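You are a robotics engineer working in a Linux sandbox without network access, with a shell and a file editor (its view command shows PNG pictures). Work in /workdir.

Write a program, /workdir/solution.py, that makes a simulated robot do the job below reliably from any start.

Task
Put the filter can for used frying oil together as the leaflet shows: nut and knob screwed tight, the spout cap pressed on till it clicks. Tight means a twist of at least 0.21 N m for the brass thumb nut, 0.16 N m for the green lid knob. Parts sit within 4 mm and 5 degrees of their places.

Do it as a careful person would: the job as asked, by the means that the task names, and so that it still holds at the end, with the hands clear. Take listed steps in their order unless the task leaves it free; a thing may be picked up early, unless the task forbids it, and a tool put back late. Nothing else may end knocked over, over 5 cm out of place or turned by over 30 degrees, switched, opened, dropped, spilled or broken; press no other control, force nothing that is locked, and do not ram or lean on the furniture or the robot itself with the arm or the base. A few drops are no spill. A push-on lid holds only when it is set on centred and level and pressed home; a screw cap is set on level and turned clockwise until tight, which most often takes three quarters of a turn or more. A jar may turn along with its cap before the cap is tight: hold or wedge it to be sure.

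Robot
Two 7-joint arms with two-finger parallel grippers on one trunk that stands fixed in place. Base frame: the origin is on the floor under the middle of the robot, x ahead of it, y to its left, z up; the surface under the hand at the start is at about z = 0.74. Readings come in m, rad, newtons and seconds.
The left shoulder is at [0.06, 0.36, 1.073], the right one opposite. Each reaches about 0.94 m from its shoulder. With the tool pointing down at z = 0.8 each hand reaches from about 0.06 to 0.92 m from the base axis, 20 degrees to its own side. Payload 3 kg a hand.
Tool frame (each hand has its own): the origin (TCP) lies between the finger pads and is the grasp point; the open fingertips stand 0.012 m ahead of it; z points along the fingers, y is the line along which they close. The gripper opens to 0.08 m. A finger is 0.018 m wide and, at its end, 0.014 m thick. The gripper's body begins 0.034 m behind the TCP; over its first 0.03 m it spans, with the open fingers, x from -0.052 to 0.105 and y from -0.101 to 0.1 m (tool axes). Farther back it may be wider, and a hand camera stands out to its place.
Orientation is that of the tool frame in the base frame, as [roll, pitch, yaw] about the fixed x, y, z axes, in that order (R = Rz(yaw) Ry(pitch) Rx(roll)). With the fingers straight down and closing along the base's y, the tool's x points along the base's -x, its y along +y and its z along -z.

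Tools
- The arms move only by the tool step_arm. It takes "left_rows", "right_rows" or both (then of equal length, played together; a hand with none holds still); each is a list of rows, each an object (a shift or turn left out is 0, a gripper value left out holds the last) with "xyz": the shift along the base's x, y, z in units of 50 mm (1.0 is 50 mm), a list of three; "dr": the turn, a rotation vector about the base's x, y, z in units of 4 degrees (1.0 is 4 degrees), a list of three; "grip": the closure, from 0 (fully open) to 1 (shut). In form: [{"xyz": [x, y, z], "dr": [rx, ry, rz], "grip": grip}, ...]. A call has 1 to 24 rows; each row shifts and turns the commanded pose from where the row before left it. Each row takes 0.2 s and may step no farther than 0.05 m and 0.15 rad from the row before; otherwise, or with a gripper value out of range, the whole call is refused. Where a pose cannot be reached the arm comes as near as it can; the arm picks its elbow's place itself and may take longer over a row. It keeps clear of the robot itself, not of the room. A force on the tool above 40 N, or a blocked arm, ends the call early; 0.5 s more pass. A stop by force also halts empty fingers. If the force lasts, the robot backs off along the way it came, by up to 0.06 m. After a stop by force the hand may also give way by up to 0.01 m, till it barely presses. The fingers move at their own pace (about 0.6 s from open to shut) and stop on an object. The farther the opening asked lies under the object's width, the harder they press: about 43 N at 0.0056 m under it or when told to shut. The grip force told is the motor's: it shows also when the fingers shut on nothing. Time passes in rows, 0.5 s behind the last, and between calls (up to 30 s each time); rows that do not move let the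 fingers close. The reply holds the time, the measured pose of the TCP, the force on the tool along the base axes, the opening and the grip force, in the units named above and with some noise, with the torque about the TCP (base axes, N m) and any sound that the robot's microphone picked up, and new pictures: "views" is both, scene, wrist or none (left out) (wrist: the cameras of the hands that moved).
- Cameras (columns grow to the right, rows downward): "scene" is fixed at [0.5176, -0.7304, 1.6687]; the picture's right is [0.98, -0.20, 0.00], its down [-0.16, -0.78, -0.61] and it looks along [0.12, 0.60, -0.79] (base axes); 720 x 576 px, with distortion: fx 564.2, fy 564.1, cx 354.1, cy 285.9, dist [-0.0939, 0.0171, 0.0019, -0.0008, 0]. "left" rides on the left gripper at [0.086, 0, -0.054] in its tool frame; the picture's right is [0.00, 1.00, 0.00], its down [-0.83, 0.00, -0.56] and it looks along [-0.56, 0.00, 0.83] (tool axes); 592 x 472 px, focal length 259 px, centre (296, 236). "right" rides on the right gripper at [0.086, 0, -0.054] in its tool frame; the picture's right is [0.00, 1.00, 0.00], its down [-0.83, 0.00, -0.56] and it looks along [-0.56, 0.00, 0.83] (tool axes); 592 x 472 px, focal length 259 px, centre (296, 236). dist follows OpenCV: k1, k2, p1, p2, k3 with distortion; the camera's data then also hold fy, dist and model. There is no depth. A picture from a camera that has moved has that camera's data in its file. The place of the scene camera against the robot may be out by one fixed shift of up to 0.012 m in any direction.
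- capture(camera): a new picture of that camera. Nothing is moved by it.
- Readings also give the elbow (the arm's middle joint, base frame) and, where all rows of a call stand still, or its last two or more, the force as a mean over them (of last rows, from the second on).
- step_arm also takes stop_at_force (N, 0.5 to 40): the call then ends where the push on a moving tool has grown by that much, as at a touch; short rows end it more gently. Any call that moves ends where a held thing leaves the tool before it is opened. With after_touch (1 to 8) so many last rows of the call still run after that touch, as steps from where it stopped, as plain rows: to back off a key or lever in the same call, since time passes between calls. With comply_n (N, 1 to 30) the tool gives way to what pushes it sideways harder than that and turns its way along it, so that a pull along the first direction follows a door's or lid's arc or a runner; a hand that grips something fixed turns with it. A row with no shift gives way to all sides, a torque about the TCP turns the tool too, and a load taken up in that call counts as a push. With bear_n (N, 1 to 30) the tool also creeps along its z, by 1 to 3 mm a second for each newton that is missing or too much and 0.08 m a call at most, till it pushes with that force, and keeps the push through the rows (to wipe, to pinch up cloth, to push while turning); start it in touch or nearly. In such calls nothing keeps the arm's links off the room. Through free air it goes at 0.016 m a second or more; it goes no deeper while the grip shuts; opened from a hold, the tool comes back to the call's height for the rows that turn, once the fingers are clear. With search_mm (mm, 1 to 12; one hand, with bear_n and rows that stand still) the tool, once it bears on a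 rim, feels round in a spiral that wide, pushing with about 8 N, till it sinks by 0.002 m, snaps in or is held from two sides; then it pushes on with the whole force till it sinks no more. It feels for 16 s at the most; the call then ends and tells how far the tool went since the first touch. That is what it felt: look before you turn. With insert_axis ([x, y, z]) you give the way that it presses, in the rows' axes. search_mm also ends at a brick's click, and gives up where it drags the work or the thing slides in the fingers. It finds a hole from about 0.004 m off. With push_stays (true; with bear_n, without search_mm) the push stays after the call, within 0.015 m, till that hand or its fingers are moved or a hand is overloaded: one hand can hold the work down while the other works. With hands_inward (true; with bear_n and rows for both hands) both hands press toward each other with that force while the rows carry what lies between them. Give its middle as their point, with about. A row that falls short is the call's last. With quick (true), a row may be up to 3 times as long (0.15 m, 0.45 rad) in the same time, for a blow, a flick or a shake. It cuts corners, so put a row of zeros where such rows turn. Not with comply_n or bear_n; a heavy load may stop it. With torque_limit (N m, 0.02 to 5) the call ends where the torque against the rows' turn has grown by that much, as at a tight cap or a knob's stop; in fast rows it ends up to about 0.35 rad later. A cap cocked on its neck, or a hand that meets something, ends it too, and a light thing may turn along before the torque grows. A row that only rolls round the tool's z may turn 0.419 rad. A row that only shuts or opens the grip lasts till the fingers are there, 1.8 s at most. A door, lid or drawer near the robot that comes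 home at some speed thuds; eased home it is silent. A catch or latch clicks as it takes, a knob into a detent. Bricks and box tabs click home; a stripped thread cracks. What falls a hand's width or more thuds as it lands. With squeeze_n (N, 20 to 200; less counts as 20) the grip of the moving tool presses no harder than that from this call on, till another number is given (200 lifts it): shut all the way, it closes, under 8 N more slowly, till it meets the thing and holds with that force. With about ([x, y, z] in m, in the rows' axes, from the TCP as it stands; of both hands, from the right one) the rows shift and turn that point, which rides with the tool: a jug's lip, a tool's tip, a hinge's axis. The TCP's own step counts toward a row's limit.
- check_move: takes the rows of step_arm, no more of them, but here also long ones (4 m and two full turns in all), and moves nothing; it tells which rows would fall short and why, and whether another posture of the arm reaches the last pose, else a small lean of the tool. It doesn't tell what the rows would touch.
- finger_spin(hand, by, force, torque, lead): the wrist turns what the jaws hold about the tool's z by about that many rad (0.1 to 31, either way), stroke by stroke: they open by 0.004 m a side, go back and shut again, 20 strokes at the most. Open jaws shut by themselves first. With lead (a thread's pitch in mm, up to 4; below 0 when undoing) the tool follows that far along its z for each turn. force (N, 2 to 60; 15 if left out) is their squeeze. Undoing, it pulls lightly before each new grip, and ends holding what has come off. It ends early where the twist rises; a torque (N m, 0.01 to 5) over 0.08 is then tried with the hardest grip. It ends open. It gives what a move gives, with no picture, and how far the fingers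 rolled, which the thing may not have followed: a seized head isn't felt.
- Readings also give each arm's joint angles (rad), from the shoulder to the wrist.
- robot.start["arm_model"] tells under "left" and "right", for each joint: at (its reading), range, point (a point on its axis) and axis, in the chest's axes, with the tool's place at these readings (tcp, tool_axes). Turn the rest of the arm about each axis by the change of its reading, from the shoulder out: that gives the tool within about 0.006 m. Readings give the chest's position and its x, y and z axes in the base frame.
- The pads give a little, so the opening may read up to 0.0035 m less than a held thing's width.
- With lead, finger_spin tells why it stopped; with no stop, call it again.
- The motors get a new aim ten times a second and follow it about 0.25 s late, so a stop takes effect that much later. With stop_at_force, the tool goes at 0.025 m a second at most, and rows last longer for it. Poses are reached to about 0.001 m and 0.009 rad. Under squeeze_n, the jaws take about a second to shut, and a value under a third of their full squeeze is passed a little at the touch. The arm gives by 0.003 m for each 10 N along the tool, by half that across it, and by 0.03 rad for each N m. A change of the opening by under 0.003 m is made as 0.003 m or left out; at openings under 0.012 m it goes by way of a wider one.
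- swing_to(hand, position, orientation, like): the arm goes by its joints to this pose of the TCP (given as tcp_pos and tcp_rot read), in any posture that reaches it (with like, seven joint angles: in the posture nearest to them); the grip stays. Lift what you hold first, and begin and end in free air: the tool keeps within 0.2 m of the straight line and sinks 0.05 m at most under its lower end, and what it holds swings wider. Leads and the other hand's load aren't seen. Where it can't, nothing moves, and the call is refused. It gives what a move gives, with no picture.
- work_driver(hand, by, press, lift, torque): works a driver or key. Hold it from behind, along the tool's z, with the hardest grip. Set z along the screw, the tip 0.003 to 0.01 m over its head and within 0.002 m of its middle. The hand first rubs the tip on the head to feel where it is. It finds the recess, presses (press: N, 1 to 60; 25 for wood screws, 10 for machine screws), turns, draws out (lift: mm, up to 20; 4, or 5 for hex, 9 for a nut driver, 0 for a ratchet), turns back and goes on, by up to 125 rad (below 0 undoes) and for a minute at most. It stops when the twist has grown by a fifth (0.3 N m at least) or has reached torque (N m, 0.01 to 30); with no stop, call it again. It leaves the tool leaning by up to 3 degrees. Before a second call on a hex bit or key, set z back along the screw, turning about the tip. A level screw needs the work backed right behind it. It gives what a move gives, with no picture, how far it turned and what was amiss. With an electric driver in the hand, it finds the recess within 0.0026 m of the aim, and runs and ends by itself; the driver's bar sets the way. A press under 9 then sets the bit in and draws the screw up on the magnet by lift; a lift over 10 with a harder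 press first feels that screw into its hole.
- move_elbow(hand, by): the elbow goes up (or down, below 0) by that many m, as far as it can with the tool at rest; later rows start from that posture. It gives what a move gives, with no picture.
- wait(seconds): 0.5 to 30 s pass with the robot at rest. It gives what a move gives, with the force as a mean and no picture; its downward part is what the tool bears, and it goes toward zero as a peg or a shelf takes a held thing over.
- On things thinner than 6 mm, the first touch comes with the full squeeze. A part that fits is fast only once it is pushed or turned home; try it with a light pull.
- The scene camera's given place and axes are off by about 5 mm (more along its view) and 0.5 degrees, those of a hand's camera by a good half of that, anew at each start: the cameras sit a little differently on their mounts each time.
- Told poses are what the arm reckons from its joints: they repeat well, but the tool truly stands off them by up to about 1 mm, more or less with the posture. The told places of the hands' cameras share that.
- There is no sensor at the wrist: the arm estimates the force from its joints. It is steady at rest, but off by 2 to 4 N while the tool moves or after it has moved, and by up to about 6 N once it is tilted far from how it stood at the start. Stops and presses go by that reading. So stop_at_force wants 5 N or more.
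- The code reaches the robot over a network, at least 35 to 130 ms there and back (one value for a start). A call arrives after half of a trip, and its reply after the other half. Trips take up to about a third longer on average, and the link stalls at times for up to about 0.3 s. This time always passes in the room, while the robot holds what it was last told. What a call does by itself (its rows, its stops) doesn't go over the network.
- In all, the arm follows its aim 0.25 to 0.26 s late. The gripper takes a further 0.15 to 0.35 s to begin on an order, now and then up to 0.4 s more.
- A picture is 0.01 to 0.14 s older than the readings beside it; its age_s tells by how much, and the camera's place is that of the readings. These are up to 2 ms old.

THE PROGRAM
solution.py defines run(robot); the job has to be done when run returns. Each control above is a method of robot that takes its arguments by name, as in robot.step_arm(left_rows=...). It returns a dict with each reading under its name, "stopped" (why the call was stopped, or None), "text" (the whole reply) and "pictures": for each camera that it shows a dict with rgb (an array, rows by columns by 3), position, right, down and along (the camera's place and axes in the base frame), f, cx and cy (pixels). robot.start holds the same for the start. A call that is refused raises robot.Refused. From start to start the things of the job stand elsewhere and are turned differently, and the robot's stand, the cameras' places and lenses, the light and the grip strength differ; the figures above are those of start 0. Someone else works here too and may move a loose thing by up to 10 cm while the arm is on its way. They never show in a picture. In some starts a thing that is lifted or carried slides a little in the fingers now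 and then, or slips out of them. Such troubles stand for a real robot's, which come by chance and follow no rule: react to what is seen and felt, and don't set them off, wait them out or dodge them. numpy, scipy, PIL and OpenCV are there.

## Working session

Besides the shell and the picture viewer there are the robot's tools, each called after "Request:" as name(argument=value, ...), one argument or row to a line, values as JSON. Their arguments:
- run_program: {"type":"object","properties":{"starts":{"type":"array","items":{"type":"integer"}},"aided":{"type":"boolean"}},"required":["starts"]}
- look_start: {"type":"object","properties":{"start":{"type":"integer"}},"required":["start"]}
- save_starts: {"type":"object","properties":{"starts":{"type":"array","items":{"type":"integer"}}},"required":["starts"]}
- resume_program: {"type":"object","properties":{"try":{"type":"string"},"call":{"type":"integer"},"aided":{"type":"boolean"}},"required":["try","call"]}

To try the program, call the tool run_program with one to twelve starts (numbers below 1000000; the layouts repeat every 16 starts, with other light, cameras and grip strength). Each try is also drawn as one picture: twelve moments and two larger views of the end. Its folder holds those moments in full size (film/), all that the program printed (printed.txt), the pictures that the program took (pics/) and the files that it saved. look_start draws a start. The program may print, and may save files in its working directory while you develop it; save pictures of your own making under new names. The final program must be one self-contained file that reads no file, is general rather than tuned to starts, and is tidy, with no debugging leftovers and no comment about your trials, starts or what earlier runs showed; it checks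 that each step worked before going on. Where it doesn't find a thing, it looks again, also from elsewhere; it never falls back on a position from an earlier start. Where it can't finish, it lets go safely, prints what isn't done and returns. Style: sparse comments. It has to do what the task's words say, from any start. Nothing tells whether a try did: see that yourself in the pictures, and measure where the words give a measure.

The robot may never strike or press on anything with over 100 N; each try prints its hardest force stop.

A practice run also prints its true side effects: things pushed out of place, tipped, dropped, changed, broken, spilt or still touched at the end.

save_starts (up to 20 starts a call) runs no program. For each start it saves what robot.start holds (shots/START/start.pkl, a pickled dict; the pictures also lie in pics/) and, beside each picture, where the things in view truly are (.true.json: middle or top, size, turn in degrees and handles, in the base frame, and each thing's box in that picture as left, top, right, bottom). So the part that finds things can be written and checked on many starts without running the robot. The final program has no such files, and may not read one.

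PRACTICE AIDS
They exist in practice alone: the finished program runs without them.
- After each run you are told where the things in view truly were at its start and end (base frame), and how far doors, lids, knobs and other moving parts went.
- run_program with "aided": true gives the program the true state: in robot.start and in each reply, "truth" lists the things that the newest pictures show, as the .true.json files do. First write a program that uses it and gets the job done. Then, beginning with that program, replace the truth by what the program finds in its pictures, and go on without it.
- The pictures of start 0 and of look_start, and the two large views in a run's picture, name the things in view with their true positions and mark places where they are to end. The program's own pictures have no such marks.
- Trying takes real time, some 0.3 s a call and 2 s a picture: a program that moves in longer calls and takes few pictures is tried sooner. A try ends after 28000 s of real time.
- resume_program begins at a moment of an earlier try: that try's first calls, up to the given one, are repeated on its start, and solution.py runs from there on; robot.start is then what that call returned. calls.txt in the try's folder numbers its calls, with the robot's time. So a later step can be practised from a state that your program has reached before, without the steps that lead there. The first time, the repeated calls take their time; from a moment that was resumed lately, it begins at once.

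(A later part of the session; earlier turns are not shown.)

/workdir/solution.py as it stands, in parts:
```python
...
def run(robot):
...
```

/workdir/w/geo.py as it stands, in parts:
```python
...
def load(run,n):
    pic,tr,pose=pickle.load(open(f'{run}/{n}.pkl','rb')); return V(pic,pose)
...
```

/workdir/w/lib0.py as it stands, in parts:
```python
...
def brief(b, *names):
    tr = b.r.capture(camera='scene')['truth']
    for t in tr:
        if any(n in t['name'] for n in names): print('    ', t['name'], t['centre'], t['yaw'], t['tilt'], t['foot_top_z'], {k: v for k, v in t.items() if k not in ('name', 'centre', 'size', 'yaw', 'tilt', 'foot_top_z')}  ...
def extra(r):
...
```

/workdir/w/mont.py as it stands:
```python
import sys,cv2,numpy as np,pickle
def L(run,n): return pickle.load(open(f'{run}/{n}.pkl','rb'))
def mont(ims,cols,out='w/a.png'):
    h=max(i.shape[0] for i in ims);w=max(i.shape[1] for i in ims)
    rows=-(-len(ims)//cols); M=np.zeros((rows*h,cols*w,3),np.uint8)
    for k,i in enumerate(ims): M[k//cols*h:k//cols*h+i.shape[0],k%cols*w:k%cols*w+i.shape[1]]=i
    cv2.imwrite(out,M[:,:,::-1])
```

View /workdir/w/a.png

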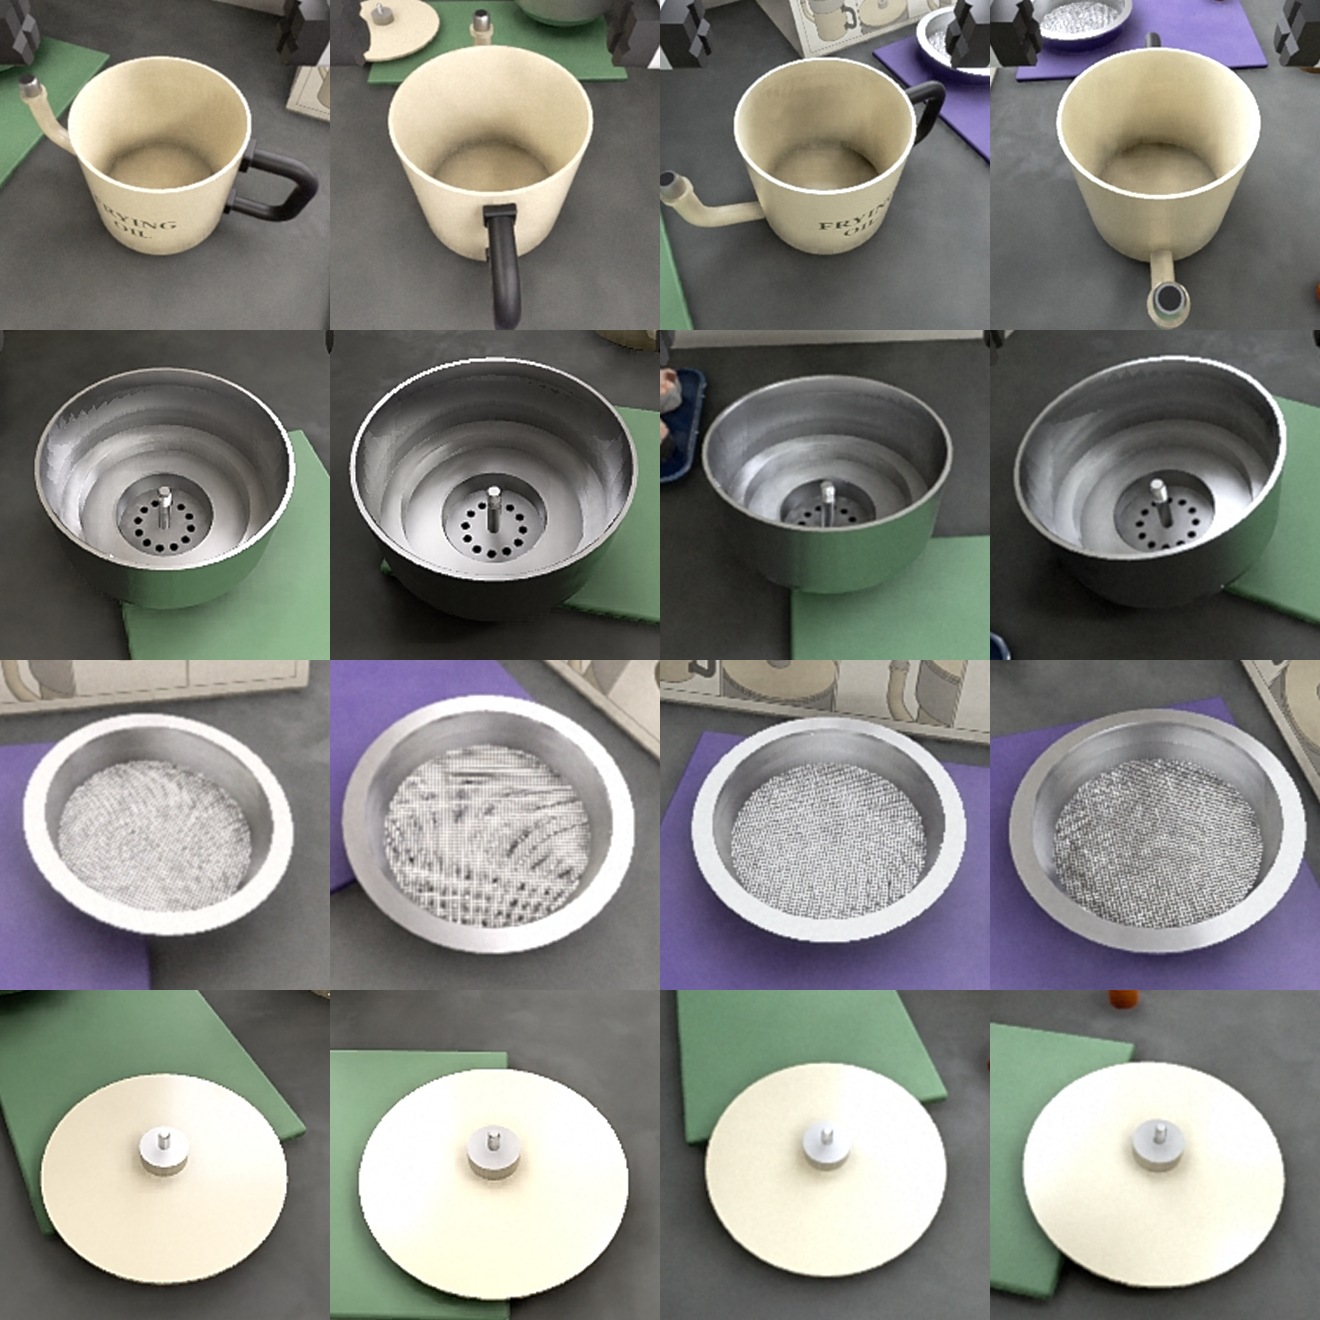

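```bash
cd /workdir; cat > src/a_base.py <<'E'
"""Puts the filter can together: bowl, cartridge, nut, sieve, lid, knob, spout cap."""
from collections import namedtuple
from itertools import product

import cv2
import numpy as np
from scipy.spatial.transform import Rotation

MM, DEG = 0.001, np.pi / 180
TABLE, BOARD = 0.74, 0.008
UP = np.array([0.0, 0.0, 1.0])
DOWN = np.diag([-1.0, 1.0, -1.0])
SIDE = {"left": 1, "right": -1}
OTHER = {"left": "right", "right": "left"}
norm = np.linalg.norm


class Trouble(Exception):
    """A step did not work out and may be tried again."""


def vec(*values):
    return np.array(values, float)


def unit(v):
    return v / (norm(v, axis=-1, keepdims=True) + 1e-12)


def flat(v):
    return v * [1, 1, 0]


def heading(angle):
    return np.stack([np.cos(angle), np.sin(angle), 0 * angle], -1)


def bearing(v):
    return np.arctan2(v[1], v[0])


def wrap(angle):
    return (angle + np.pi) % (2 * np.pi) - np.pi


def rot(rotvec):
    return Rotation.from_rotvec(rotvec).as_matrix()


def rotvec(R):
    return Rotation.from_matrix(R).as_rotvec()


def between(a, b):
    return np.arccos(np.clip(a @ b, -1, 1))


def swing(a, b):
    """The least rotation that takes direction a to direction b."""
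    axis = np.cross(a, b)
    if norm(axis) < 1e-9:
        axis = np.cross(a, [0.6, 0.64, 0.48])
    return rot(unit(axis) * between(a, b))


class Pose(namedtuple("Pose", "foot axis")):
    """Where a round part is: the middle of its underside, and its upward axis."""

    def at(self, height):
        return self.foot + height * self.axis

    def tilt(self):
        return between(self.axis, UP)

    def out_of(self, p, R):
        return Pose(p + R @ self.foot, R @ self.axis)

    def into(self, p, R):
        return Pose((self.foot - p) @ R, self.axis @ R)
E
cat > src/b_parts.py <<'E'
class Part:
    """A solid of revolution.

    outline: its section as (radius, height) corners in mm, counter-clockwise.
    rings: the corners that show as edges, each with its brighter side (1 inside, -1 outside, 0 either).
    walls: the corners from which an outer wall rises.
    seat: the height of its underside above the can's, once it is fitted.
    """

    def __init__(self, name, outline, rings, walls, seat):
        self.name, self.rings, self.walls = name, rings, walls
        self.outline, self.seat = np.array(outline) * MM, seat * MM
        self.radius, self.height = self.outline.max(0)
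        self.small = self.radius < 0.04
        self.start = self.outline
        self.run = np.roll(self.outline, -1, 0) - self.outline

    def middle(self, pose):
        return pose.at(self.height / 2)

    def surface(self, pose, n=24):
        around = heading(np.arange(n) * 2 * np.pi / n) @ swing(UP, pose.axis).T
        return np.vstack([pose.at(h) + r * around for r, h in self.outline])

    def contour(self, pose, eye, spacing):
        """Points on the edges seen from eye, with their tangents and brighter sides."""
        frame = swing(UP, pose.axis)
        e = (eye - pose.foot) @ frame
        points, tangents, sides = [], [], []
        for k, side in self.rings.items():
            r, h = self.outline[k]
            n = int(np.clip(2 * np.pi * r / spacing, 10, 110))
            a = np.arange(n) * 2 * np.pi / n
            points.append(r * heading(a) + h * UP)
            tangents.append(heading(a + np.pi / 2) * np.sign(e[2] - h))
            sides.append(np.full(n, side))
        for k in self.walls:
            (r, h), (dr, dh) = self.start[k], self.run[k]
            cos = (r + (e[2] - h) * dr / dh) / (norm(e[:2]) + 1e-9)
            if abs(cos) < 1:
                t = np.linspace(0.15, 0.85, int(np.clip(dh * np.sqrt(1 - cos ** 2) / spacing, 2, 14)))[:, None]
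                for a in bearing(e) + np.arccos(cos) * vec(1, -1):
                    points.append((r + t * dr) * heading(a) + (h + t * dh) * UP)
                    tangents.append(np.tile(unit(dr * heading(a) + dh * UP), (len(t), 1)))
                    sides.append(np.zeros(len(t)))
        return pose.foot + np.vstack(points) @ frame.T, np.vstack(tangents) @ frame.T, np.concatenate(sides)

    def hides(self, pose, points, eye):
        """Whether the part lies between each of the points and eye."""
        frame = swing(UP, pose.axis)
        o, d = (points - pose.foot) @ frame, unit(eye - points) @ frame
        (r0, h0), (dr, dh) = self.start.T, self.run.T
        u, v = dh * r0 + dr * (o[:, 2:] - h0), dr * d[:, 2:]
        a = dh ** 2 * (d[:, :2] ** 2).sum(1)[:, None] - v * v
        b = dh ** 2 * (o[:, :2] * d[:, :2]).sum(1)[:, None] - u * v
        c = dh ** 2 * (o[:, :2] ** 2).sum(1)[:, None] - u * u
        disc = np.where(dh == 0, 0, b * b - a * c)
        hidden = np.zeros(len(points), bool)
        for sign in (1, -1):
            t = (sign * np.sqrt(np.abs(disc)) - b) / (a + 1e-30)
            q = o[:, None] + t[..., None] * d[:, None]
            s = ((norm(q[..., :2], axis=2) - r0) * dr + (q[..., 2] - h0) * dh) / (dr ** 2 + dh ** 2)
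            hidden |= ((disc >= 0) & (u + v * t) * np.sign(dh).__ge__(0) & (t > 0.8 * MM) & (s > 0) & (s < 1)).any(1)
        return hidden

    def distance(self, pose, points):
        """The distance of each point from the part, below zero inside it."""
        d = points - pose.foot
        h = d @ pose.axis
        q = np.stack([np.sqrt(np.abs((d * d).sum(1) - h * h)), h], 1)[:, None] - self.start
        t = np.clip((q * self.run).sum(2) / (self.run ** 2).sum(1), 0, 1)
        gap = norm(q - t[..., None] * self.run, axis=2).min(1)
        rise = q[..., 1] / (self.run[:, 1] + 1e-12)
        inside = ((rise >= 0) & (rise < 1) & (q[..., 0] < rise * self.run[:, 0])).sum(1) % 2
        return np.where(inside, -gap, gap)


CAN = Part("can", [(0, 0), (60, 0), (60, 110), (57.5, 110), (57.5, 3), (0, 3)],
           {1: 0, 2: 1, 3: -1}, [1], 0)
BOWL = Part("bowl", [(0, 0), (54, 0), (54, 28), (66.5, 33), (66.5, 80), (64.5, 80), (64.5, 35), (52, 30),
                     (52, 16), (32, 14), (32, 4), (3.5, 4), (3.5, 44), (0, 44)],
            {4: 1, 5: -1, 9: 0, 12: 0}, [3], 80)
CARTRIDGE = Part("cartridge", [(4.5, 0), (29, 0), (29, 28), (6, 28), (4.5, 26)],
                 {0: 0, 1: 0, 2: 0, 3: 0}, [1], 84)
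NUT = Part("nut", [(3.7, 0), (14.9, 0), (14.9, 18), (3.7, 18)],
           {0: 0, 1: 0, 2: 0, 3: 0}, [1], 112)
SIEVE = Part("sieve", [(0, 0), (55, 0), (62, 24.5), (70, 24.5), (70, 27), (60, 27), (54, 3), (0, 3)],
             {4: 0, 5: 0}, [], 136)
LID = Part("lid", [(56, 0), (58, 0), (58, 8), (68, 8), (68, 10.5), (12.5, 17), (12.5, 26), (3, 26), (3, 37),
                   (0, 37), (0, 14), (56, 9)],
           {4: 0, 5: 0, 6: 0}, [5], 156)
KNOB = Part("knob", [(0, 0), (11.5, 0), (11.5, 16), (16, 17), (16, 28), (14.5, 30), (0, 30)],
            {1: 0, 3: 0, 5: 0}, [1, 3], 182)
CAP = Part("cap", [(7.5, 0), (11, 0), (11, 17), (10.3, 18), (0, 18), (0, 16), (7.5, 16)],
           {0: 0, 1: 0, 3: 0}, [1], 96)
SPOUT = Part("spout", [(0, 0), (9.5, 0), (9.5, 5), (7.2, 5), (7.2, 17), (5, 17), (5, 7), (0, 7)],
             {2: 0, 3: 0, 4: 0, 5: 0}, [3], 91)
STEPS = [BOWL, CARTRIDGE, NUT, SIEVE, LID, KNOB, CAP]
SPOUT_REACH = 0.1055
E
python - <<'E'
s=open('/workdir/src/b_parts.py').read()
s=s.replace("            hidden |= ((disc >= 0) & (u + v * t) * np.sign(dh).__ge__(0) & (t > 0.8 * MM) & (s > 0) & (s < 1)).any(1)\n",
"            met = (disc >= 0) & ((u + v * t) * dh >= 0) & (s > 0) & (s < 1)\n            hidden |= (met & (t > 0.8 * MM)).any(1)\n")
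open('/workdir/src/b_parts.py','w').write(s)
E
cat > src/c_camera.py <<'E'
LENS = vec(0.086, 0, -0.054)
LENS_AXES = np.array([[0, 1, 0], [-0.82707, 0, -0.5621], [-0.5621, 0, 0.82707]]).T
# The white outline of a finger as its hand's camera sees it: pairs of ends, in mm from the pad's face.
FINGER_EDGES = np.array([
    [(8.25, 9.21, 9.77), (8.12, 14.33, 9.75)], [(8.12, 14.33, 9.75), (8.41, 14.28, -9.12)],
    [(8.50, 16.04, -6.67), (9.91, 25.12, -22.50)], [(9.91, 25.12, -22.50), (9.81, 25.18, -34.57)],
    [(8.41, 9.25, -8.60), (8.25, 9.21, 9.77)], [(-9.58, 7.82, -5.89), (9.00, 7.86, -6.01)],
    [(-10.23, 12.25, -13.57), (-9.58, 7.82, -5.89)]]) * MM
FINGER_BOXES = np.array([
    [(-10, -0.5, -10), (10, 15.5, 11)], [(-11, 7, -14), (11, 21.5, -5)],
    [(-11, 11, -21), (11, 25.5, -12)], [(-12, 8, -40), (12, 26.5, -18)], [(-22, -45, -90), (22, 110, -34)]]) * MM


def sample(image, uv):
    grid = uv.reshape(-1, uv.shape[-2], 2).astype(np.float32)
    values = cv2.remap(image, grid[..., 0], grid[..., 1], cv2.INTER_LINEAR, borderMode=cv2.BORDER_REPLICATE)
    return values.reshape(uv.shape[:-1] + image.shape[2:])


def robust_step(J, misfit, prior, offset):
    """One Gauss-Newton step that gives little weight to stray points; prior pulls offset to zero."""
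    weight = 1 / (1 + misfit ** 2 / 4) ** 2
    H = (J.T * weight) @ J + prior
    return np.linalg.solve(H, (J.T * weight) @ misfit - prior @ offset)


class View:
    """One picture of a hand's camera, with the pose of that hand."""

    def __init__(self, picture, p, R, opening, camera):
        self.rgb, self.tool, self.opening, self.camera = picture["rgb"], (p, R), opening, camera
        self.f, self.centre = picture["f"], vec(picture["cx"], picture["cy"]) - 0.5
        self.size = vec(*self.rgb.shape[1::-1])
        self.smooth = cv2.GaussianBlur(self.rgb.astype(np.float32), (0, 0), 0.7)
        self.tones = self.smooth @ np.float32([[0.33, 1.1, 0.35], [0.34, -1.1, 0.35], [0.33, 0, -0.7]])
        self.mount(camera.shift)

    def mount(self, shift):
        p, R = self.tool
        self.eye, self.axes = p + R @ (LENS + shift[:3]), R @ LENS_AXES @ rot(shift[3:])

    def pixel(self, points):
        q = (points - self.eye) @ self.axes
        return q[..., :2] / np.maximum(q[..., 2:], 1e-4) * self.f + self.centre

    def ray(self, uv):
        d = (uv - self.centre) / self.f
        return np.concatenate([d, np.ones_like(d[..., :1])], -1) @ self.axes.T

    def on_level(self, uv, z):
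        d = self.ray(uv)
        return self.eye + d * (z - self.eye[2]) / np.minimum(d[..., 2:], -1e-3)

    def inside(self, uv):
        return ((uv > 3) & (uv < self.size - 4)).all(-1)

    def shows(self, points):
        """Whether the points are in the picture and clear of the hand's own fingers."""
        p, R = self.tool
        o, eye = (points - p) @ R, (self.eye - p) @ R
        boxes = FINGER_BOXES + [0, self.opening / 2, 0]
        boxes = np.vstack([boxes, boxes * [1, -1, 1]])
        t = (boxes - o[:, None, None]) / (eye - o + 1e-12)[:, None, None]
        hit = np.maximum(t.min(2).max(2), 0) < t.max(2).min(2)
        return self.inside(self.pixel(points)) & ~hit.any(1)

    def open_mask(self):
        """The pixels that the hand's own fingers leave free."""
        p, R = self.tool
        mask = np.ones(self.rgb.shape[:2], np.uint8)
        for box, side in product(FINGER_BOXES + [0, self.opening / 2, 0], (1, -1)):
            corners = np.array(list(product(*box.T))) * [1, side, 1]
            corners[:, 2] = np.maximum(corners[:, 2], -0.05)
            cv2.fillConvexPoly(mask, cv2.convexHull(self.pixel(p + corners @ R.T).astype(np.int32)), 0)
        return cv2.erode(mask, np.ones((5, 5), np.uint8)) > 0

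    def across(self, points, tangents):
        """The pixels of edge points, the edges' normals there, and pixels along those per metre of shift."""
        uv = self.pixel(points)
        t = unit(self.pixel(points + 1e-4 * tangents) - uv)
        n = np.stack([-t[:, 1], t[:, 0]], 1)
        depth = (points - self.eye) @ self.axes[:, 2:]
        slope = np.c_[n * self.f, -(n * (uv - self.centre)).sum(1)] / depth
        return uv, n, slope @ self.axes.T

    def contrast(self, uv, n, side, reach):
        """How much of an edge there is at half-pixel steps along each normal, from 0 to 1."""
        s = np.arange(-2 * reach - 2, 2 * reach + 3) / 2
        tones = sample(self.tones, uv[:, None] + n[:, None] * s[:, None])
        step = tones[:, :-4] - tones[:, 4:]
        size = norm(step, axis=2) * (step[..., 0] * side[:, None] >= 0)
        return s[2:-2], size ** 2 / (size ** 2 + 1.2 * (tones[:, 2:-2, 0] + 20))

    def edges(self, uv, n, side, reach):
        """The offsets of the likeliest edges along the normals, and their strengths."""
        s, c = self.contrast(uv, n, side, reach + 1)
        peak = (c[:, 1:-1] >= c[:, :-2]) & (c[:, 1:-1] > c[:, 2:])
        worth = peak * c[:, 1:-1] * np.exp(-0.5 * (s[1:-1] / (0.8 * reach)) ** 2)
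        k, i = worth.argmax(1), np.arange(len(uv))
        a, b, d = (np.sqrt(c[i, k + j] / (1 - c[i, k + j])) for j in range(3))
        fine = np.clip(0.5 * (a - d) / (a - 2 * b + d - 1e-9), -0.5, 0.5)
        return s[k + 1] + fine / 2, c[i, k + 1] * peak[i, k]

    def colours(self):
        """Brightness, redness and yellowness on log scales, with the table at zero."""
        log = np.log((self.smooth + 10) / (self.camera.grey + 10))
        return log @ np.float32([[0.33, 1, 0.5], [0.34, -1, 0.5], [0.33, 0, -1]])


class Camera:
    """What a hand's camera is found to be like: its place on its mount, and the table's colour in it."""

    def __init__(self):
        self.shift, self.grey = np.zeros(6), np.full(3, 100, np.float32)

    @staticmethod
    def finger_edges(view):
        t = np.linspace(0.15, 0.85, 9)[:, None, None]
        a, b = FINGER_EDGES[:, 0], FINGER_EDGES[:, 1]
        points = (a + t * (b - a)).reshape(-1, 3) + [0, view.opening / 2, 0]
        tangents = np.tile(unit(b - a), (len(t), 1))
        p, R = view.tool
        return p + np.vstack([points, points * [1, -1, 1]]) @ R.T, np.vstack([tangents, tangents * [-1, 1, -1]]) @ R.T

    def calibrate(self, views):
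        """Finds the mount from the fingers in the pictures; returns the share of their edges that fit."""
        grid = np.array(list(product(np.arange(-14, 15, 1.5) * MM, repeat=3)))
        score = 0
        for view in views:
            view.mount(np.zeros(6))
            points, tangents = self.finger_edges(view)
            n = view.across(points, tangents)[1]
            uv = view.pixel(points - (grid @ view.tool[1].T)[:, None])
            grey = cv2.GaussianBlur(view.tones[..., 0], (0, 0), 1.3)
            score += np.clip(sample(grey, uv + 2 * n) - sample(grey, uv - 2 * n), 0, 60).sum(1)
        self.shift = np.r_[grid[score.argmax()], 0, 0, 0]
        prior = np.diag(vec(4 * MM, 4 * MM, 4 * MM, 0.25 * DEG, 0.25 * DEG, 0.25 * DEG) ** -2)
        for reach in (5, 4, 3, 2, 2, 2, 2):
            J, misfit = [], []
            for view in views:
                view.mount(self.shift)
                points, tangents = self.finger_edges(view)
                uv, n, slope = view.across(points, tangents)
                off, strength = view.edges(uv, n, -np.ones(len(uv)), reach)
                use = (strength > 0.5) & view.inside(uv + [0, 20])
                J.append(np.c_[-slope @ view.tool[1], np.cross(slope, points - view.eye) @ view.axes][use])
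                misfit.append(off[use])
            noise = 0.15 * reach
            misfit = np.concatenate(misfit)
            self.shift = self.shift + robust_step(np.vstack(J) / noise, misfit / noise, prior, self.shift)
        floor = np.array([(x, y, TABLE) for x in np.arange(0.4, 0.85, 0.02) for y in np.arange(-0.45, 0.5, 0.02)])
        seen = []
        for view in views:
            view.mount(self.shift)
            seen.append(sample(view.smooth, view.pixel(floor[view.shows(floor)])))
        seen = np.vstack(seen) + 1
        cast = np.median(seen / seen.mean(1, keepdims=True), 0)
        self.grey = np.float32(cast * np.median(seen.mean(1)))
        return (np.abs(misfit) < 0.7).sum() / (len(views) * len(points))
E
cat > src/d_fit.py <<'E'
def seen_contour(part, pose, view, others):
    spacing = 3.5 * norm(part.middle(pose) - view.eye) / view.f
    points, tangents, sides = part.contour(pose, view.eye, spacing)
    keep = view.shows(points) & ~part.hides(pose, points, view.eye)
    for other, place in others:
        keep &= ~other.hides(place, points, view.eye)
    return points[keep], tangents[keep], sides[keep]


def shift_to_fit(part, pose, views, others, span):
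    """The pose, shifted along the table by up to span to where its edges fit best."""
    steps = np.linspace(-span, span, 21)
    shifts = np.array([(x, y, 0) for x in steps for y in steps])
    score = -norm(shifts, axis=1) / span
    for view in views:
        points, tangents, sides = seen_contour(part, pose, view, others)
        if len(points):
            uv, n, slope = view.across(points, tangents)
            off = shifts @ slope.T
            s, c = view.contrast(uv, n, sides, int(min(np.abs(off).max(), 80)) + 1)
            c = cv2.GaussianBlur(c, (9, 1), 1.5)
            score += c[np.arange(len(uv)), np.clip(np.rint((off - s[0]) * 2).astype(int), 0, len(s) - 1)].sum(1)
    return Pose(pose.foot + shifts[score.argmax()], pose.axis)


def fit(part, guess, views, others=(), give=(0.01, 0.01, 0.004), lean=(0.1, 0.1, 0.1), axes=np.eye(3),
        reaches=(5, 4, 3, 2, 2, 2)):
    """Fits a part's edges to the pictures; give and lean tell how sure the guess is, along and about axes."""
    prior = np.zeros((6, 6))
    prior[:3, :3], prior[3:, 3:] = (axes * vec(*give) ** -2) @ axes.T, (axes * vec(*lean) ** -2) @ axes.T
    pose, moved = guess, np.zeros(6)
    for reach in reaches:
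        J, misfit = [np.zeros((0, 6))], [np.zeros(0)]
        for view in views:
            points, tangents, sides = seen_contour(part, pose, view, others)
            if len(points):
                uv, n, slope = view.across(points, tangents)
                off, strength = view.edges(uv, n, sides, reach)
                sure = strength / (0.3 * reach)
                J.append(np.c_[slope, np.cross(points - part.middle(pose), slope)] * sure[:, None])
                misfit.append(off * sure)
        across = np.eye(3) - np.outer(pose.axis, pose.axis)
        J = np.vstack(J)
        moved += robust_step(np.c_[J[:, :3], J[:, 3:] @ across], np.concatenate(misfit), prior, moved)
        axis = rot(moved[3:]) @ guess.axis
        pose = Pose(part.middle(guess) + moved[:3] - axis * part.height / 2, axis)
    return pose


def support(part, pose, views, others=()):
    """For each edge point that ought to show, how well the pictures bear it out, from 0 to 1."""
    found = [np.zeros(0)]
    for view in views:
        points, tangents, sides = seen_contour(part, pose, view, others)
        if len(points):
            off, strength = view.edges(*view.across(points, tangents)[:2], sides, 2)
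            found.append(strength * np.exp(-0.5 * (off / 1.1) ** 2))
    return np.concatenate(found)


def quality(part, pose, views, others=()):
    found = support(part, pose, views, others)
    return found.sum() / (len(found) + 5)
E
cat > w/build.py <<'E'
import glob,sys
def source(upto='z'):
    return '\n\n'.join(open(f).read() for f in sorted(glob.glob('/workdir/src/*.py')) if f.split('/')[-1][0]<=upto)
if __name__=='__main__':
    s=source()
    for f in sys.argv[1:]: s+='\n\n'+open(f).read()
    open('/workdir/solution.py','w').write(s)
E
cat > w/off.py <<'E'
import sys,glob,pickle,time
sys.path.insert(0,'/workdir/w')
from build import source
from mont import mont
exec(compile(source(),'sol','exec'))
np.set_printoptions(precision=2,suppress=True,linewidth=220)
NAMES={'cream oil can':CAN,'filter bowl':BOWL,'filter cartridge':CARTRIDGE,'mesh sieve':SIEVE,'oil can lid':LID,'brass thumb nut':NUT,'green lid knob':KNOB,'spout cap':CAP}
def mkview(r,h,cam):
    return View(r['pictures'][h],np.array(r[h+'_tcp_pos']),Rotation.from_euler('xyz',r[h+'_tcp_rot']).as_matrix(),r[h+'_opening'] or -.00205,cam)
def loadrun(f):
    log=pickle.load(open(f,'rb')); cams={h:Camera() for h in SIDE}; V={}; T={}
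    for tag,r in log:
        for h in r['pictures']: V.setdefault(tag,[]).append(mkview(r,h,cams[h]))
        for t in r['truth']:
            if t['name'] in NAMES and (tag==t['name'] or t['name'] not in V): T[NAMES[t['name']]]=t
    q={h:cams[h].calibrate([v for v in V['survey']+V['park'] if v.camera is cams[h]]) for h in SIDE}
    for vs in V.values():
        for v in vs: v.mount(v.camera.shift)
    return {NAMES.get(k,k):v for k,v in V.items()},T,cams,q
def draw(part,pose,v,size=300,others=(),half=None,extra=()):
    c=v.pixel(part.middle(pose)); half=half or 1.35*max(part.radius,part.height*.7)*v.f/norm(part.middle(pose)-v.eye)+4; z=size/2/half
    M=np.array([[z,0,-(c[0]-half)*z],[0,z,-(c[1]-half)*z]])
    im=cv2.warpAffine(v.rgb,M,(size,size),flags=cv2.INTER_CUBIC)
    for pt,ps in ((part,pose),)+tuple(extra):
        for q in v.pixel(seen_contour(pt,ps,v,others)[0])@M[:,:2].T+M[:,2]:
            cv2.circle(im,(int(q[0]*8),int(q[1]*8)),9,(255,0,0),-1,cv2.LINE_AA,3)
    return np.ascontiguousarray(im[::-1,::-1])
RUNS=sorted(glob.glob('/workdir/runs/01[78]_*/log.pkl'))
E
cat > w/t.py <<'E'
from off import *
_,XX=pickle.load(open('w/fing.pkl','rb'))
res={}
for f in RUNS:
    t0=time.time(); V,T,cams,q=loadrun(f); name=f.split('/')[-2]
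    print(name,{h:round(q[h],2) for h in q},[(cams[h].shift-XX[name+h][:6])*([1000]*3+[57.3]*3) for h in SIDE],[cams[h].grey.round() for h in SIDE],round(time.time()-t0,1))
    for part,t in T.items():
        if part not in V or t['tilt']>20: continue
        g=Pose(vec(*t['centre'])-UP*part.height/2,UP)
        best=None
        for a in [None]+(list(np.arange(6)*np.pi/3) if t['tilt'] else []):
            ax=UP if a is None else rot(heading(np.array(a))*t['tilt']*DEG)@UP
            p=fit(part,Pose(part.middle(g)-ax*part.height/2,ax),V[part]); p=fit(part,p,V[part],reaches=(2,2,2)); s=quality(part,p,V[part])
            if best is None or s>best[0]: best=(s,p)
        s,p=best
        res.setdefault(part.name,[]).append((name,(part.middle(p)-t['centre'])*1000,p.tilt()/DEG,t['tilt'],s,p))
for k,v in res.items():
    E=np.array([r[1] for r in v]); print(k,'mean',E.mean(0),'sd',E.std(0),'tilt',[(round(float(r[2]),1),r[3]) for r in v],'q',np.array([r[4] for r in v]))
pickle.dump({k:[(r[0],tuple(r[5])) for r in v] for k,v in res.items()},open('w/poses.pkl','wb'))
E
python w/t.py
```

```text
017_start2 {'left': np.float64(0.8), 'right': np.float64(0.62)} [array([ 0.03, -0.03, -0.01, -0.04,  0.02, -0.  ]), array([-0.16,  0.01, -0.37,  0.2 ,  0.01,  0.01])] [array([98., 96., 91.], dtype=float32), array([121., 119., 114.], dtype=float32)] 0.9
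018_start0 {'left': np.float64(0.74), 'right': np.float64(0.71)} [array([-0.04, -0.11, -0.5 ,  0.19,  0.08, -0.  ]), array([-0.08, -0.08, -0.3 ,  0.15,  0.02, -0.04])] [array([103., 100.,  96.], dtype=float32), array([121., 123., 121.], dtype=float32)] 0.9
018_start1 {'left': np.float64(0.75), 'right': np.float64(0.75)} [array([-0.13,  0.12, -0.54,  0.2 , -0.02,  0.1 ]), array([-0.09, -0.02, -0.19,  0.1 ,  0.03,  0.02])] [array([79., 83., 78.], dtype=float32), array([88., 90., 89.], dtype=float32)] 0.8
018_start10 {'left': np.float64(0.79), 'right': np.float64(0.72)} [array([-0.05,  0.04, -0.41,  0.14, -0.01,  0.04]), array([-0.04, -0.07, -0.18,  0.09,  0.04, -0.01])] [array([124., 127., 124.], dtype=float32), array([115., 116., 114.], dtype=float32)] 0.7
018_start12 {'left': np.float64(0.78), 'right': np.float64(0.73)} [array([-0.04, -0.1 , -0.28,  0.06,  0.05, -0.04]), array([-0.15,  0.12, -0.35,  0.2 , -0.08,  0.01])] [array([92., 89., 83.], dtype=float32), array([98., 95., 93.], dtype=float32)] 0.7
018_start13 {'left': np.float64(0.82), 'right': np.float64(0.74)} [array([ 0.05, -0.01,  0.12, -0.12,  0.03,  0.03]), array([-0.28, -0.1 , -0.88,  0.42,  0.03, -0.04])] [array([99., 96., 93.], dtype=float32), array([108., 115., 119.], dtype=float32)] 0.8
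018_start14 {'left': np.float64(0.83), 'right': np.float64(0.79)} [array([ 0.08,  0.05,  0.04, -0.08, -0.01,  0.04]), array([-0.02,  0.03, -0.06, -0.01, -0.02,  0.  ])] [array([86., 86., 81.], dtype=float32), array([ 97., 104., 105.], dtype=float32)] 0.8
018_start15 {'left': np.float64(0.78), 'right': np.float64(0.74)} [array([-0.01,  0.04, -0.31,  0.09,  0.01,  0.04]), array([-0.15,  0.09, -0.48,  0.25, -0.03,  0.02])] [array([104., 104., 101.], dtype=float32), array([111., 117., 120.], dtype=float32)] 0.8
018_start3 {'left': np.float64(0.88), 'right': np.float64(0.76)} [array([-0.  , -0.  , -0.22,  0.06,  0.  ,  0.  ]), array([-0.06, -0.04, -0.33,  0.17,  0.04,  0.01])] [array([71., 70., 68.], dtype=float32), array([89., 88., 88.], dtype=float32)] 0.8
018_start5 {'left': np.float64(0.82), 'right': np.float64(0.8)} [array([-0.08,  0.01, -0.32,  0.11,  0.01,  0.01]), array([-0.14, -0.1 , -0.24,  0.14,  0.06, -0.03])] [array([74., 73., 67.], dtype=float32), array([92., 89., 83.], dtype=float32)] 0.8
018_start7 {'left': np.float64(0.76), 'right': np.float64(0.78)} [array([-0.23, -0.02, -0.78,  0.37,  0.05,  0.05]), array([-0.11,  0.02, -0.5 ,  0.25, -0.03, -0.02])] [array([98., 97., 88.], dtype=float32), array([100.,  94.,  87.], dtype=float32)] 0.7
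018_start8 {'left': np.float64(0.81), 'right': np.float64(0.58)} [array([ 0.03,  0.04, -0.17,  0.  ,  0.  ,  0.05]), array([-0.38, -0.12, -1.09,  0.47,  0.04, -0.03])] [array([71., 67., 67.], dtype=float32), array([117., 119., 124.], dtype=float32)] 0.9
can mean [0.04 1.39 0.67] sd [0.5  0.7  0.41] tilt [(0.2, 0), (0.1, 0), (0.2, 0), (0.2, 0), (0.2, 0), (0.2, 0), (0.1, 0), (0.1, 0), (0.1, 0), (0.1, 0), (0.4, 0), (0.0, 0)] q [0.73 0.73 0.78 0.78 0.82 0.85 0.76 0.83 0.76 0.76 0.81 0.81]
bowl mean [ 0.43 -0.07  0.38] sd [0.54 0.73 0.48] tilt [(0.3, 0), (0.1, 0), (0.7, 0), (11.0, 11), (12.9, 12), (0.1, 0), (0.2, 0), (0.7, 0), (0.2, 0), (0.4, 0), (0.5, 0), (0.3, 0)] q [0.68 0.64 0.58 0.6  0.69 0.7  0.68 0.65 0.69 0.67 0.64 0.66]
cartridge mean [ 0.45  0.19 -1.07] sd [0.79 0.61 1.15] tilt [(3.0, 0), (3.2, 0), (8.1, 10), (3.5, 0), (3.2, 0), (2.4, 0), (3.6, 0), (3.4, 0), (7.0, 11), (3.4, 0), (9.5, 10), (2.1, 0)] q [0.68 0.67 0.68 0.67 0.71 0.72 0.66 0.68 0.68 0.71 0.72 0.75]
sieve mean [0.02 0.3  0.43] sd [0.28 0.47 0.42] tilt [(6.8, 7), (0.0, 0), (0.1, 0), (0.2, 0), (0.2, 0), (0.2, 0), (0.1, 0), (0.1, 0), (0.1, 0), (0.3, 0), (0.2, 0), (0.4, 0)] q [0.8  0.82 0.78 0.83 0.73 0.73 0.85 0.76 0.78 0.81 0.83 0.69]
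lid mean [-0.12  0.63  1.07] sd [0.53 0.55 0.66] tilt [(0.5, 0), (6.3, 6), (6.4, 6), (5.5, 5), (4.8, 5), (0.3, 0), (0.3, 0), (0.6, 0), (0.5, 0), (0.8, 0), (8.0, 8), (7.5, 8)] q [0.86 0.83 0.83 0.85 0.84 0.89 0.87 0.85 0.86 0.86 0.8  0.85]
nut mean [ 0.84 -0.07 -0.87] sd [0.74 0.47 0.83] tilt [(3.7, 0), (4.2, 0), (3.9, 0), (2.9, 0), (5.9, 0), (6.5, 0), (3.4, 0), (2.7, 0), (3.6, 0), (3.9, 0), (4.2, 0), (5.4, 0)] q [0.67 0.69 0.69 0.69 0.65 0.63 0.7  0.66 0.68 0.68 0.67 0.62]
knob mean [ 0.66  0.4  -1.75] sd [0.37 0.74 0.95] tilt [(4.1, 0), (3.5, 0), (4.9, 0), (4.6, 0), (3.7, 0), (4.4, 0), (3.6, 0), (4.0, 0), (5.1, 0)] q [0.65 0.65 0.64 0.63 0.67 0.64 0.62 0.6  0.59]
cap mean [0.08 0.04 0.51] sd [0.53 0.33 0.79] tilt [(6.6, 0), (4.3, 0), (5.2, 0), (5.3, 0), (3.6, 0), (4.9, 0), (4.9, 0), (4.4, 0), (4.4, 0), (5.8, 0)] q [0.8  0.82 0.81 0.79 0.81 0.8  0.81 0.81 0.78 0.7 ]
```

```bash
cd /workdir; cat > w/bundle.py <<'E'
from off import *
data=[]
P=pickle.load(open('w/poses.pkl','rb'))
for f in RUNS:
    V,T,cams,q=loadrun(f); name=f.split('/')[-2]
    for part,t in T.items():
        if part not in V or t['tilt']>0: continue
        ps=Pose(*[p for n,p in P[part.name] if n==name][0]); m=part.middle(ps)
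        for v in V[part]: v.rgb=v.rgb.copy(); v.smooth=None
        data.append([part,vec(m[0],m[1],t['foot_top_z'][0]),V[part],vec(*t['centre'])])
parts=[CAN]+STEPS; idx={}; n=6
for p in parts:
    for k in p.rings: idx[p,k]=n; n+=2
    for k in p.walls: idx[p,'w',k]=n; n+=1
G=np.zeros(6); wall={k:0 for k in idx if len(k)==3}
for it in range(7):
    N=n+2*len(data); H=np.zeros((N,N)); g=np.zeros(N); st={}
    for j,(part,foot,vs,tr) in enumerate(data):
        pose=Pose(foot,UP)
        for v in vs:
            v.mount(v.camera.shift+G)
            pts,tan,sd=seen_contour(part,pose,v,()); uv,nn,slope=v.across(pts,tan); off,s=v.edges(uv,nn,sd,3 if it<3 else 2)
            J=np.zeros((len(pts),N)); J[:,:6]=np.c_[-slope@v.tool[1],np.cross(slope,pts-v.eye)@v.axes]; J[:,n+2*j:n+2*j+2]=slope[:,:2]
            rad=unit(flat(pts-foot)); rh=np.c_[norm(flat(pts-foot),axis=1),pts[:,2]-foot[2]]
            for i in range(len(pts)):
                d=norm(part.outline-rh[i],axis=1); k=d.argmin()
                if d[k]<1e-5 and k in part.rings: key=(part,k); J[i,idx[key]:idx[key]+2]=slope[i]@rad[i],slope[i,2]
                else:
                    k=[k for k in part.walls if part.outline[k,1]<rh[i,1]<part.outline[k+1,1]][0]; key=(part,'w',k); J[i,idx[key]]=slope[i]@rad[i]
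                st.setdefault(key,[]).append((off[i],s[i]))
            sure=s/.6; mis=off*sure; w=1/(1+mis**2/4)**2/len(pts)*20; J*=sure[:,None]
            H+=(J.T*w)@J; g+=(J.T*w)@mis
        if part is not CAN:
            k=np.arange(2)+n+2*j; H[k,k]+=1/.0007**2; g[k]+=(tr-foot)[:2]/.0007**2
    H[np.arange(N),np.arange(N)]+=1/.003**2
    x=np.linalg.solve(H,g); G+=x[:6]
    for key,i in idx.items():
        if len(key)==2: key[0].outline[key[1]]+=x[i:i+2]
        else: wall[key]=x[i]
    for p in parts: p.run=np.roll(p.outline,-1,0)-p.outline
    for j,d in enumerate(data): d[1][:2]+=x[n+2*j:n+2*j+2]
    print(G*([1000]*3+[57.3]*3))
for key in idx:
    a=np.array(st.get(key,[(0,0)])); print(key[0].name,key[1:],key[0].outline[key[-1]]*1000,round(wall.get(key,0)*1000,2),'n',len(a),'str %.2f mad %.2f'%(a[:,1].mean(),np.median(np.abs(a[:,0]))))
pickle.dump((G,{p.name:p.outline for p in parts}),open('w/bundle.pkl','wb'))
ims=[]
for p in parts:
    for d in [d for d in data if d[0] is p][1:3]: ims.append(draw(p,Pose(d[1],UP),d[2][-1],330))
mont(ims,4)
E
python w/bundle.py
```

```text
[ 0.76  0.5   0.27 -0.14 -0.13  0.18]
[ 1.32  0.93 -0.1  -0.16 -0.24  0.33]
[ 1.56  1.24 -0.38 -0.16 -0.31  0.42]
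[ 1.64  1.43 -0.56 -0.16 -0.35  0.49]
[ 1.66  1.56 -0.63 -0.16 -0.38  0.54]
[ 1.66  1.65 -0.68 -0.16 -0.41  0.57]
[ 1.64  1.71 -0.68 -0.16 -0.42  0.59]
can (1,) [60.35  1.68] 0 n 929 str 0.88 mad 0.24
can (2,) [ 60.62 110.73] 0 n 2616 str 0.94 mad 0.28
can (3,) [ 57.8  110.21] 0 n 2573 str 0.76 mad 0.32
can ('w', 1) [60.35  1.68] -0.14 n 672 str 0.93 mad 0.30
bowl (4,) [67.28 80.69] 0 n 2200 str 0.96 mad 0.31
bowl (5,) [64.48 79.91] 0 n 2200 str 0.87 mad 0.34
bowl (9,) [31.26 20.41] 0 n 1071 str 0.89 mad 0.27
bowl (12,) [ 3.3  44.69] 0 n 200 str 0.94 mad 0.24
bowl ('w', 3) [66.5 33. ] -0.35 n 486 str 0.67 mad 0.71
cartridge (0,) [4.5 0. ] 0 n 1 str 0.00 mad 0.00
cartridge (1,) [29.34  3.19] 0 n 452 str 0.89 mad 0.20
cartridge (2,) [28.26 27.78] 0 n 954 str 0.89 mad 0.27
cartridge (3,) [ 6.22 28.31] 0 n 204 str 0.91 mad 0.26
cartridge ('w', 1) [29.34  3.19] 0.44 n 250 str 0.97 mad 0.70
nut (0,) [3.7 0. ] 0 n 1 str 0.00 mad 0.00
nut (1,) [13.88  3.53] 0 n 270 str 0.93 mad 0.15
nut (2,) [15.03 17.  ] 0 n 680 str 0.97 mad 0.29
nut (3,) [ 3.18 17.56] 0 n 240 str 0.99 mad 0.23
nut ('w', 1) [13.88  3.53] -0.34 n 166 str 0.96 mad 0.66
sieve (4,) [70.91 26.52] 0 n 2420 str 0.96 mad 0.22
sieve (5,) [60.23 26.35] 0 n 2419 str 0.79 mad 0.34
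lid (4,) [68.88 10.53] 0 n 1320 str 0.99 mad 0.21
lid (5,) [13.05 16.54] 0 n 140 str 0.82 mad 0.18
lid (6,) [13.1  26.36] 0 n 297 str 0.72 mad 0.17
lid ('w', 5) [13.05 16.54] -0.11 n 58 str 0.69 mad 0.44
knob (1,) [11.39 -0.97] 0 n 176 str 0.94 mad 0.22
knob (3,) [15.18 14.7 ] 0 n 226 str 0.74 mad 0.32
knob (5,) [15.65 26.79] 0 n 470 str 0.85 mad 0.28
knob ('w', 1) [11.39 -0.97] 0.0 n 1 str 0.00 mad 0.00
knob ('w', 3) [15.18 14.7 ] 0.03 n 122 str 0.81 mad 0.44
cap (0,) [7.5 0. ] 0 n 1 str 0.00 mad 0.00
cap (1,) [11.05  0.01] 0 n 187 str 0.96 mad 0.23
cap (3,) [11.26 16.82] 0 n 392 str 0.96 mad 0.25
cap ('w', 1) [11.05  0.01] 0.08 n 144 str 0.97 mad 0.26
```

View /workdir/w/a.png

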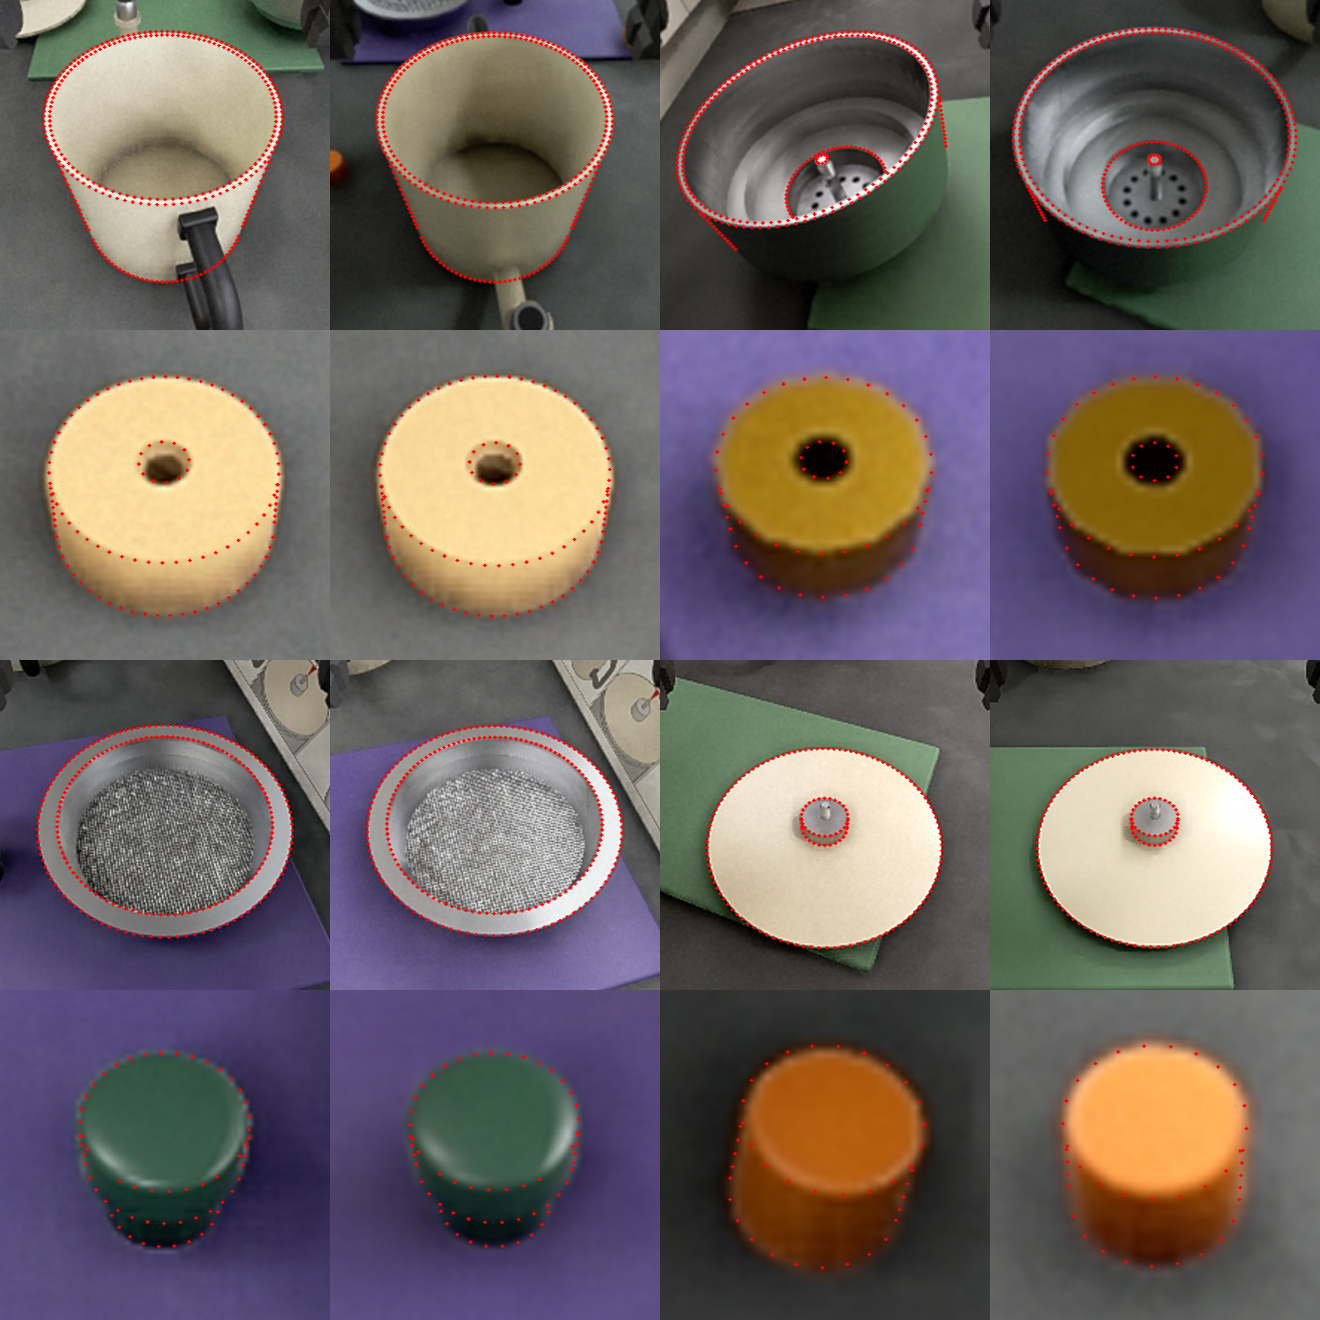

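```bash
cd /workdir; python - <<'E'
s=open('w/bundle.py').read()
s=s.replace("    H[np.arange(N),np.arange(N)]+=1/.003**2\n","""    H[np.arange(N),np.arange(N)]+=1/.003**2
    for k in (1,4,5): H[k,k]+=1e14
    for p,k,r,h in ((CAN,2,60.2,110),(CAN,3,57.3,110),(BOWL,4,66.7,80),(BOWL,5,64.2,80),(SIEVE,4,70.25,27),(LID,4,68.3,None),(CARTRIDGE,2,None,28),(CARTRIDGE,3,None,28),(NUT,2,None,18),(NUT,3,None,18)):
        for q,val in enumerate((r,h)):
            if val is not None: i=idx[p,k]+q; w=1/(.00002 if q else .00004)**2; H[i,i]+=w; g[i]+=w*(val*MM-p.outline[k,q])
""")
open('w/bundle.py','w').write(s)
E
python w/bundle.py
```

```text
[ 0.62 -0.    0.76 -0.21 -0.    0.  ]
[ 0.76 -0.    1.01 -0.27 -0.    0.  ]
[ 0.79 -0.    1.09 -0.29 -0.    0.  ]
[ 0.8  -0.    1.11 -0.29 -0.    0.  ]
[ 0.8  -0.    1.12 -0.29 -0.    0.  ]
[ 0.81 -0.    1.12 -0.29 -0.    0.  ]
[ 0.81 -0.    1.12 -0.29 -0.    0.  ]
can (1,) [59.79  2.53] 0 n 925 str 0.88 mad 0.27
can (2,) [ 60.2  110.02] 0 n 2616 str 0.94 mad 0.34
can (3,) [ 57.33 109.99] 0 n 2573 str 0.76 mad 0.33
can ('w', 1) [59.79  2.53] -0.16 n 672 str 0.93 mad 0.33
bowl (4,) [66.72 80.01] 0 n 2200 str 0.96 mad 0.37
bowl (5,) [64.13 79.99] 0 n 2200 str 0.87 mad 0.38
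bowl (9,) [30.98 20.99] 0 n 1069 str 0.89 mad 0.31
bowl (12,) [ 3.26 44.88] 0 n 200 str 0.94 mad 0.30
bowl ('w', 3) [66.5 33. ] -0.48 n 486 str 0.65 mad 0.87
cartridge (0,) [4.5 0. ] 0 n 1 str 0.00 mad 0.00
cartridge (1,) [29.05  3.52] 0 n 451 str 0.89 mad 0.21
cartridge (2,) [28.02 28.  ] 0 n 954 str 0.89 mad 0.29
cartridge (3,) [ 6.14 28.  ] 0 n 204 str 0.92 mad 0.34
cartridge ('w', 1) [29.05  3.52] 0.43 n 250 str 0.97 mad 0.72
nut (0,) [3.7 0. ] 0 n 1 str 0.00 mad 0.00
nut (1,) [13.68  4.1 ] 0 n 270 str 0.94 mad 0.19
nut (2,) [14.89 17.99] 0 n 679 str 0.97 mad 0.34
nut (3,) [ 3.15 18.  ] 0 n 240 str 0.99 mad 0.26
nut ('w', 1) [13.68  4.1 ] -0.31 n 184 str 0.96 mad 0.59
sieve (4,) [70.25 26.99] 0 n 2420 str 0.96 mad 0.23
sieve (5,) [59.69 26.67] 0 n 2418 str 0.79 mad 0.34
lid (4,) [68.28 11.14] 0 n 1320 str 0.99 mad 0.24
lid (5,) [12.93 17.01] 0 n 140 str 0.82 mad 0.19
lid (6,) [12.99 26.74] 0 n 297 str 0.73 mad 0.16
lid ('w', 5) [12.93 17.01] -0.16 n 58 str 0.70 mad 0.44
knob (1,) [11.31 -0.49] 0 n 177 str 0.94 mad 0.21
knob (3,) [15.1  15.04] 0 n 221 str 0.75 mad 0.31
knob (5,) [15.46 27.  ] 0 n 454 str 0.84 mad 0.31
knob ('w', 1) [11.31 -0.49] 0.0 n 1 str 0.00 mad 0.00
knob ('w', 3) [15.1  15.04] -0.01 n 116 str 0.80 mad 0.40
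cap (0,) [7.5 0. ] 0 n 1 str 0.00 mad 0.00
cap (1,) [10.96  0.49] 0 n 186 str 0.96 mad 0.22
cap (3,) [11.17 17.09] 0 n 392 str 0.96 mad 0.25
cap ('w', 1) [10.96  0.49] 0.04 n 130 str 0.97 mad 0.23
```

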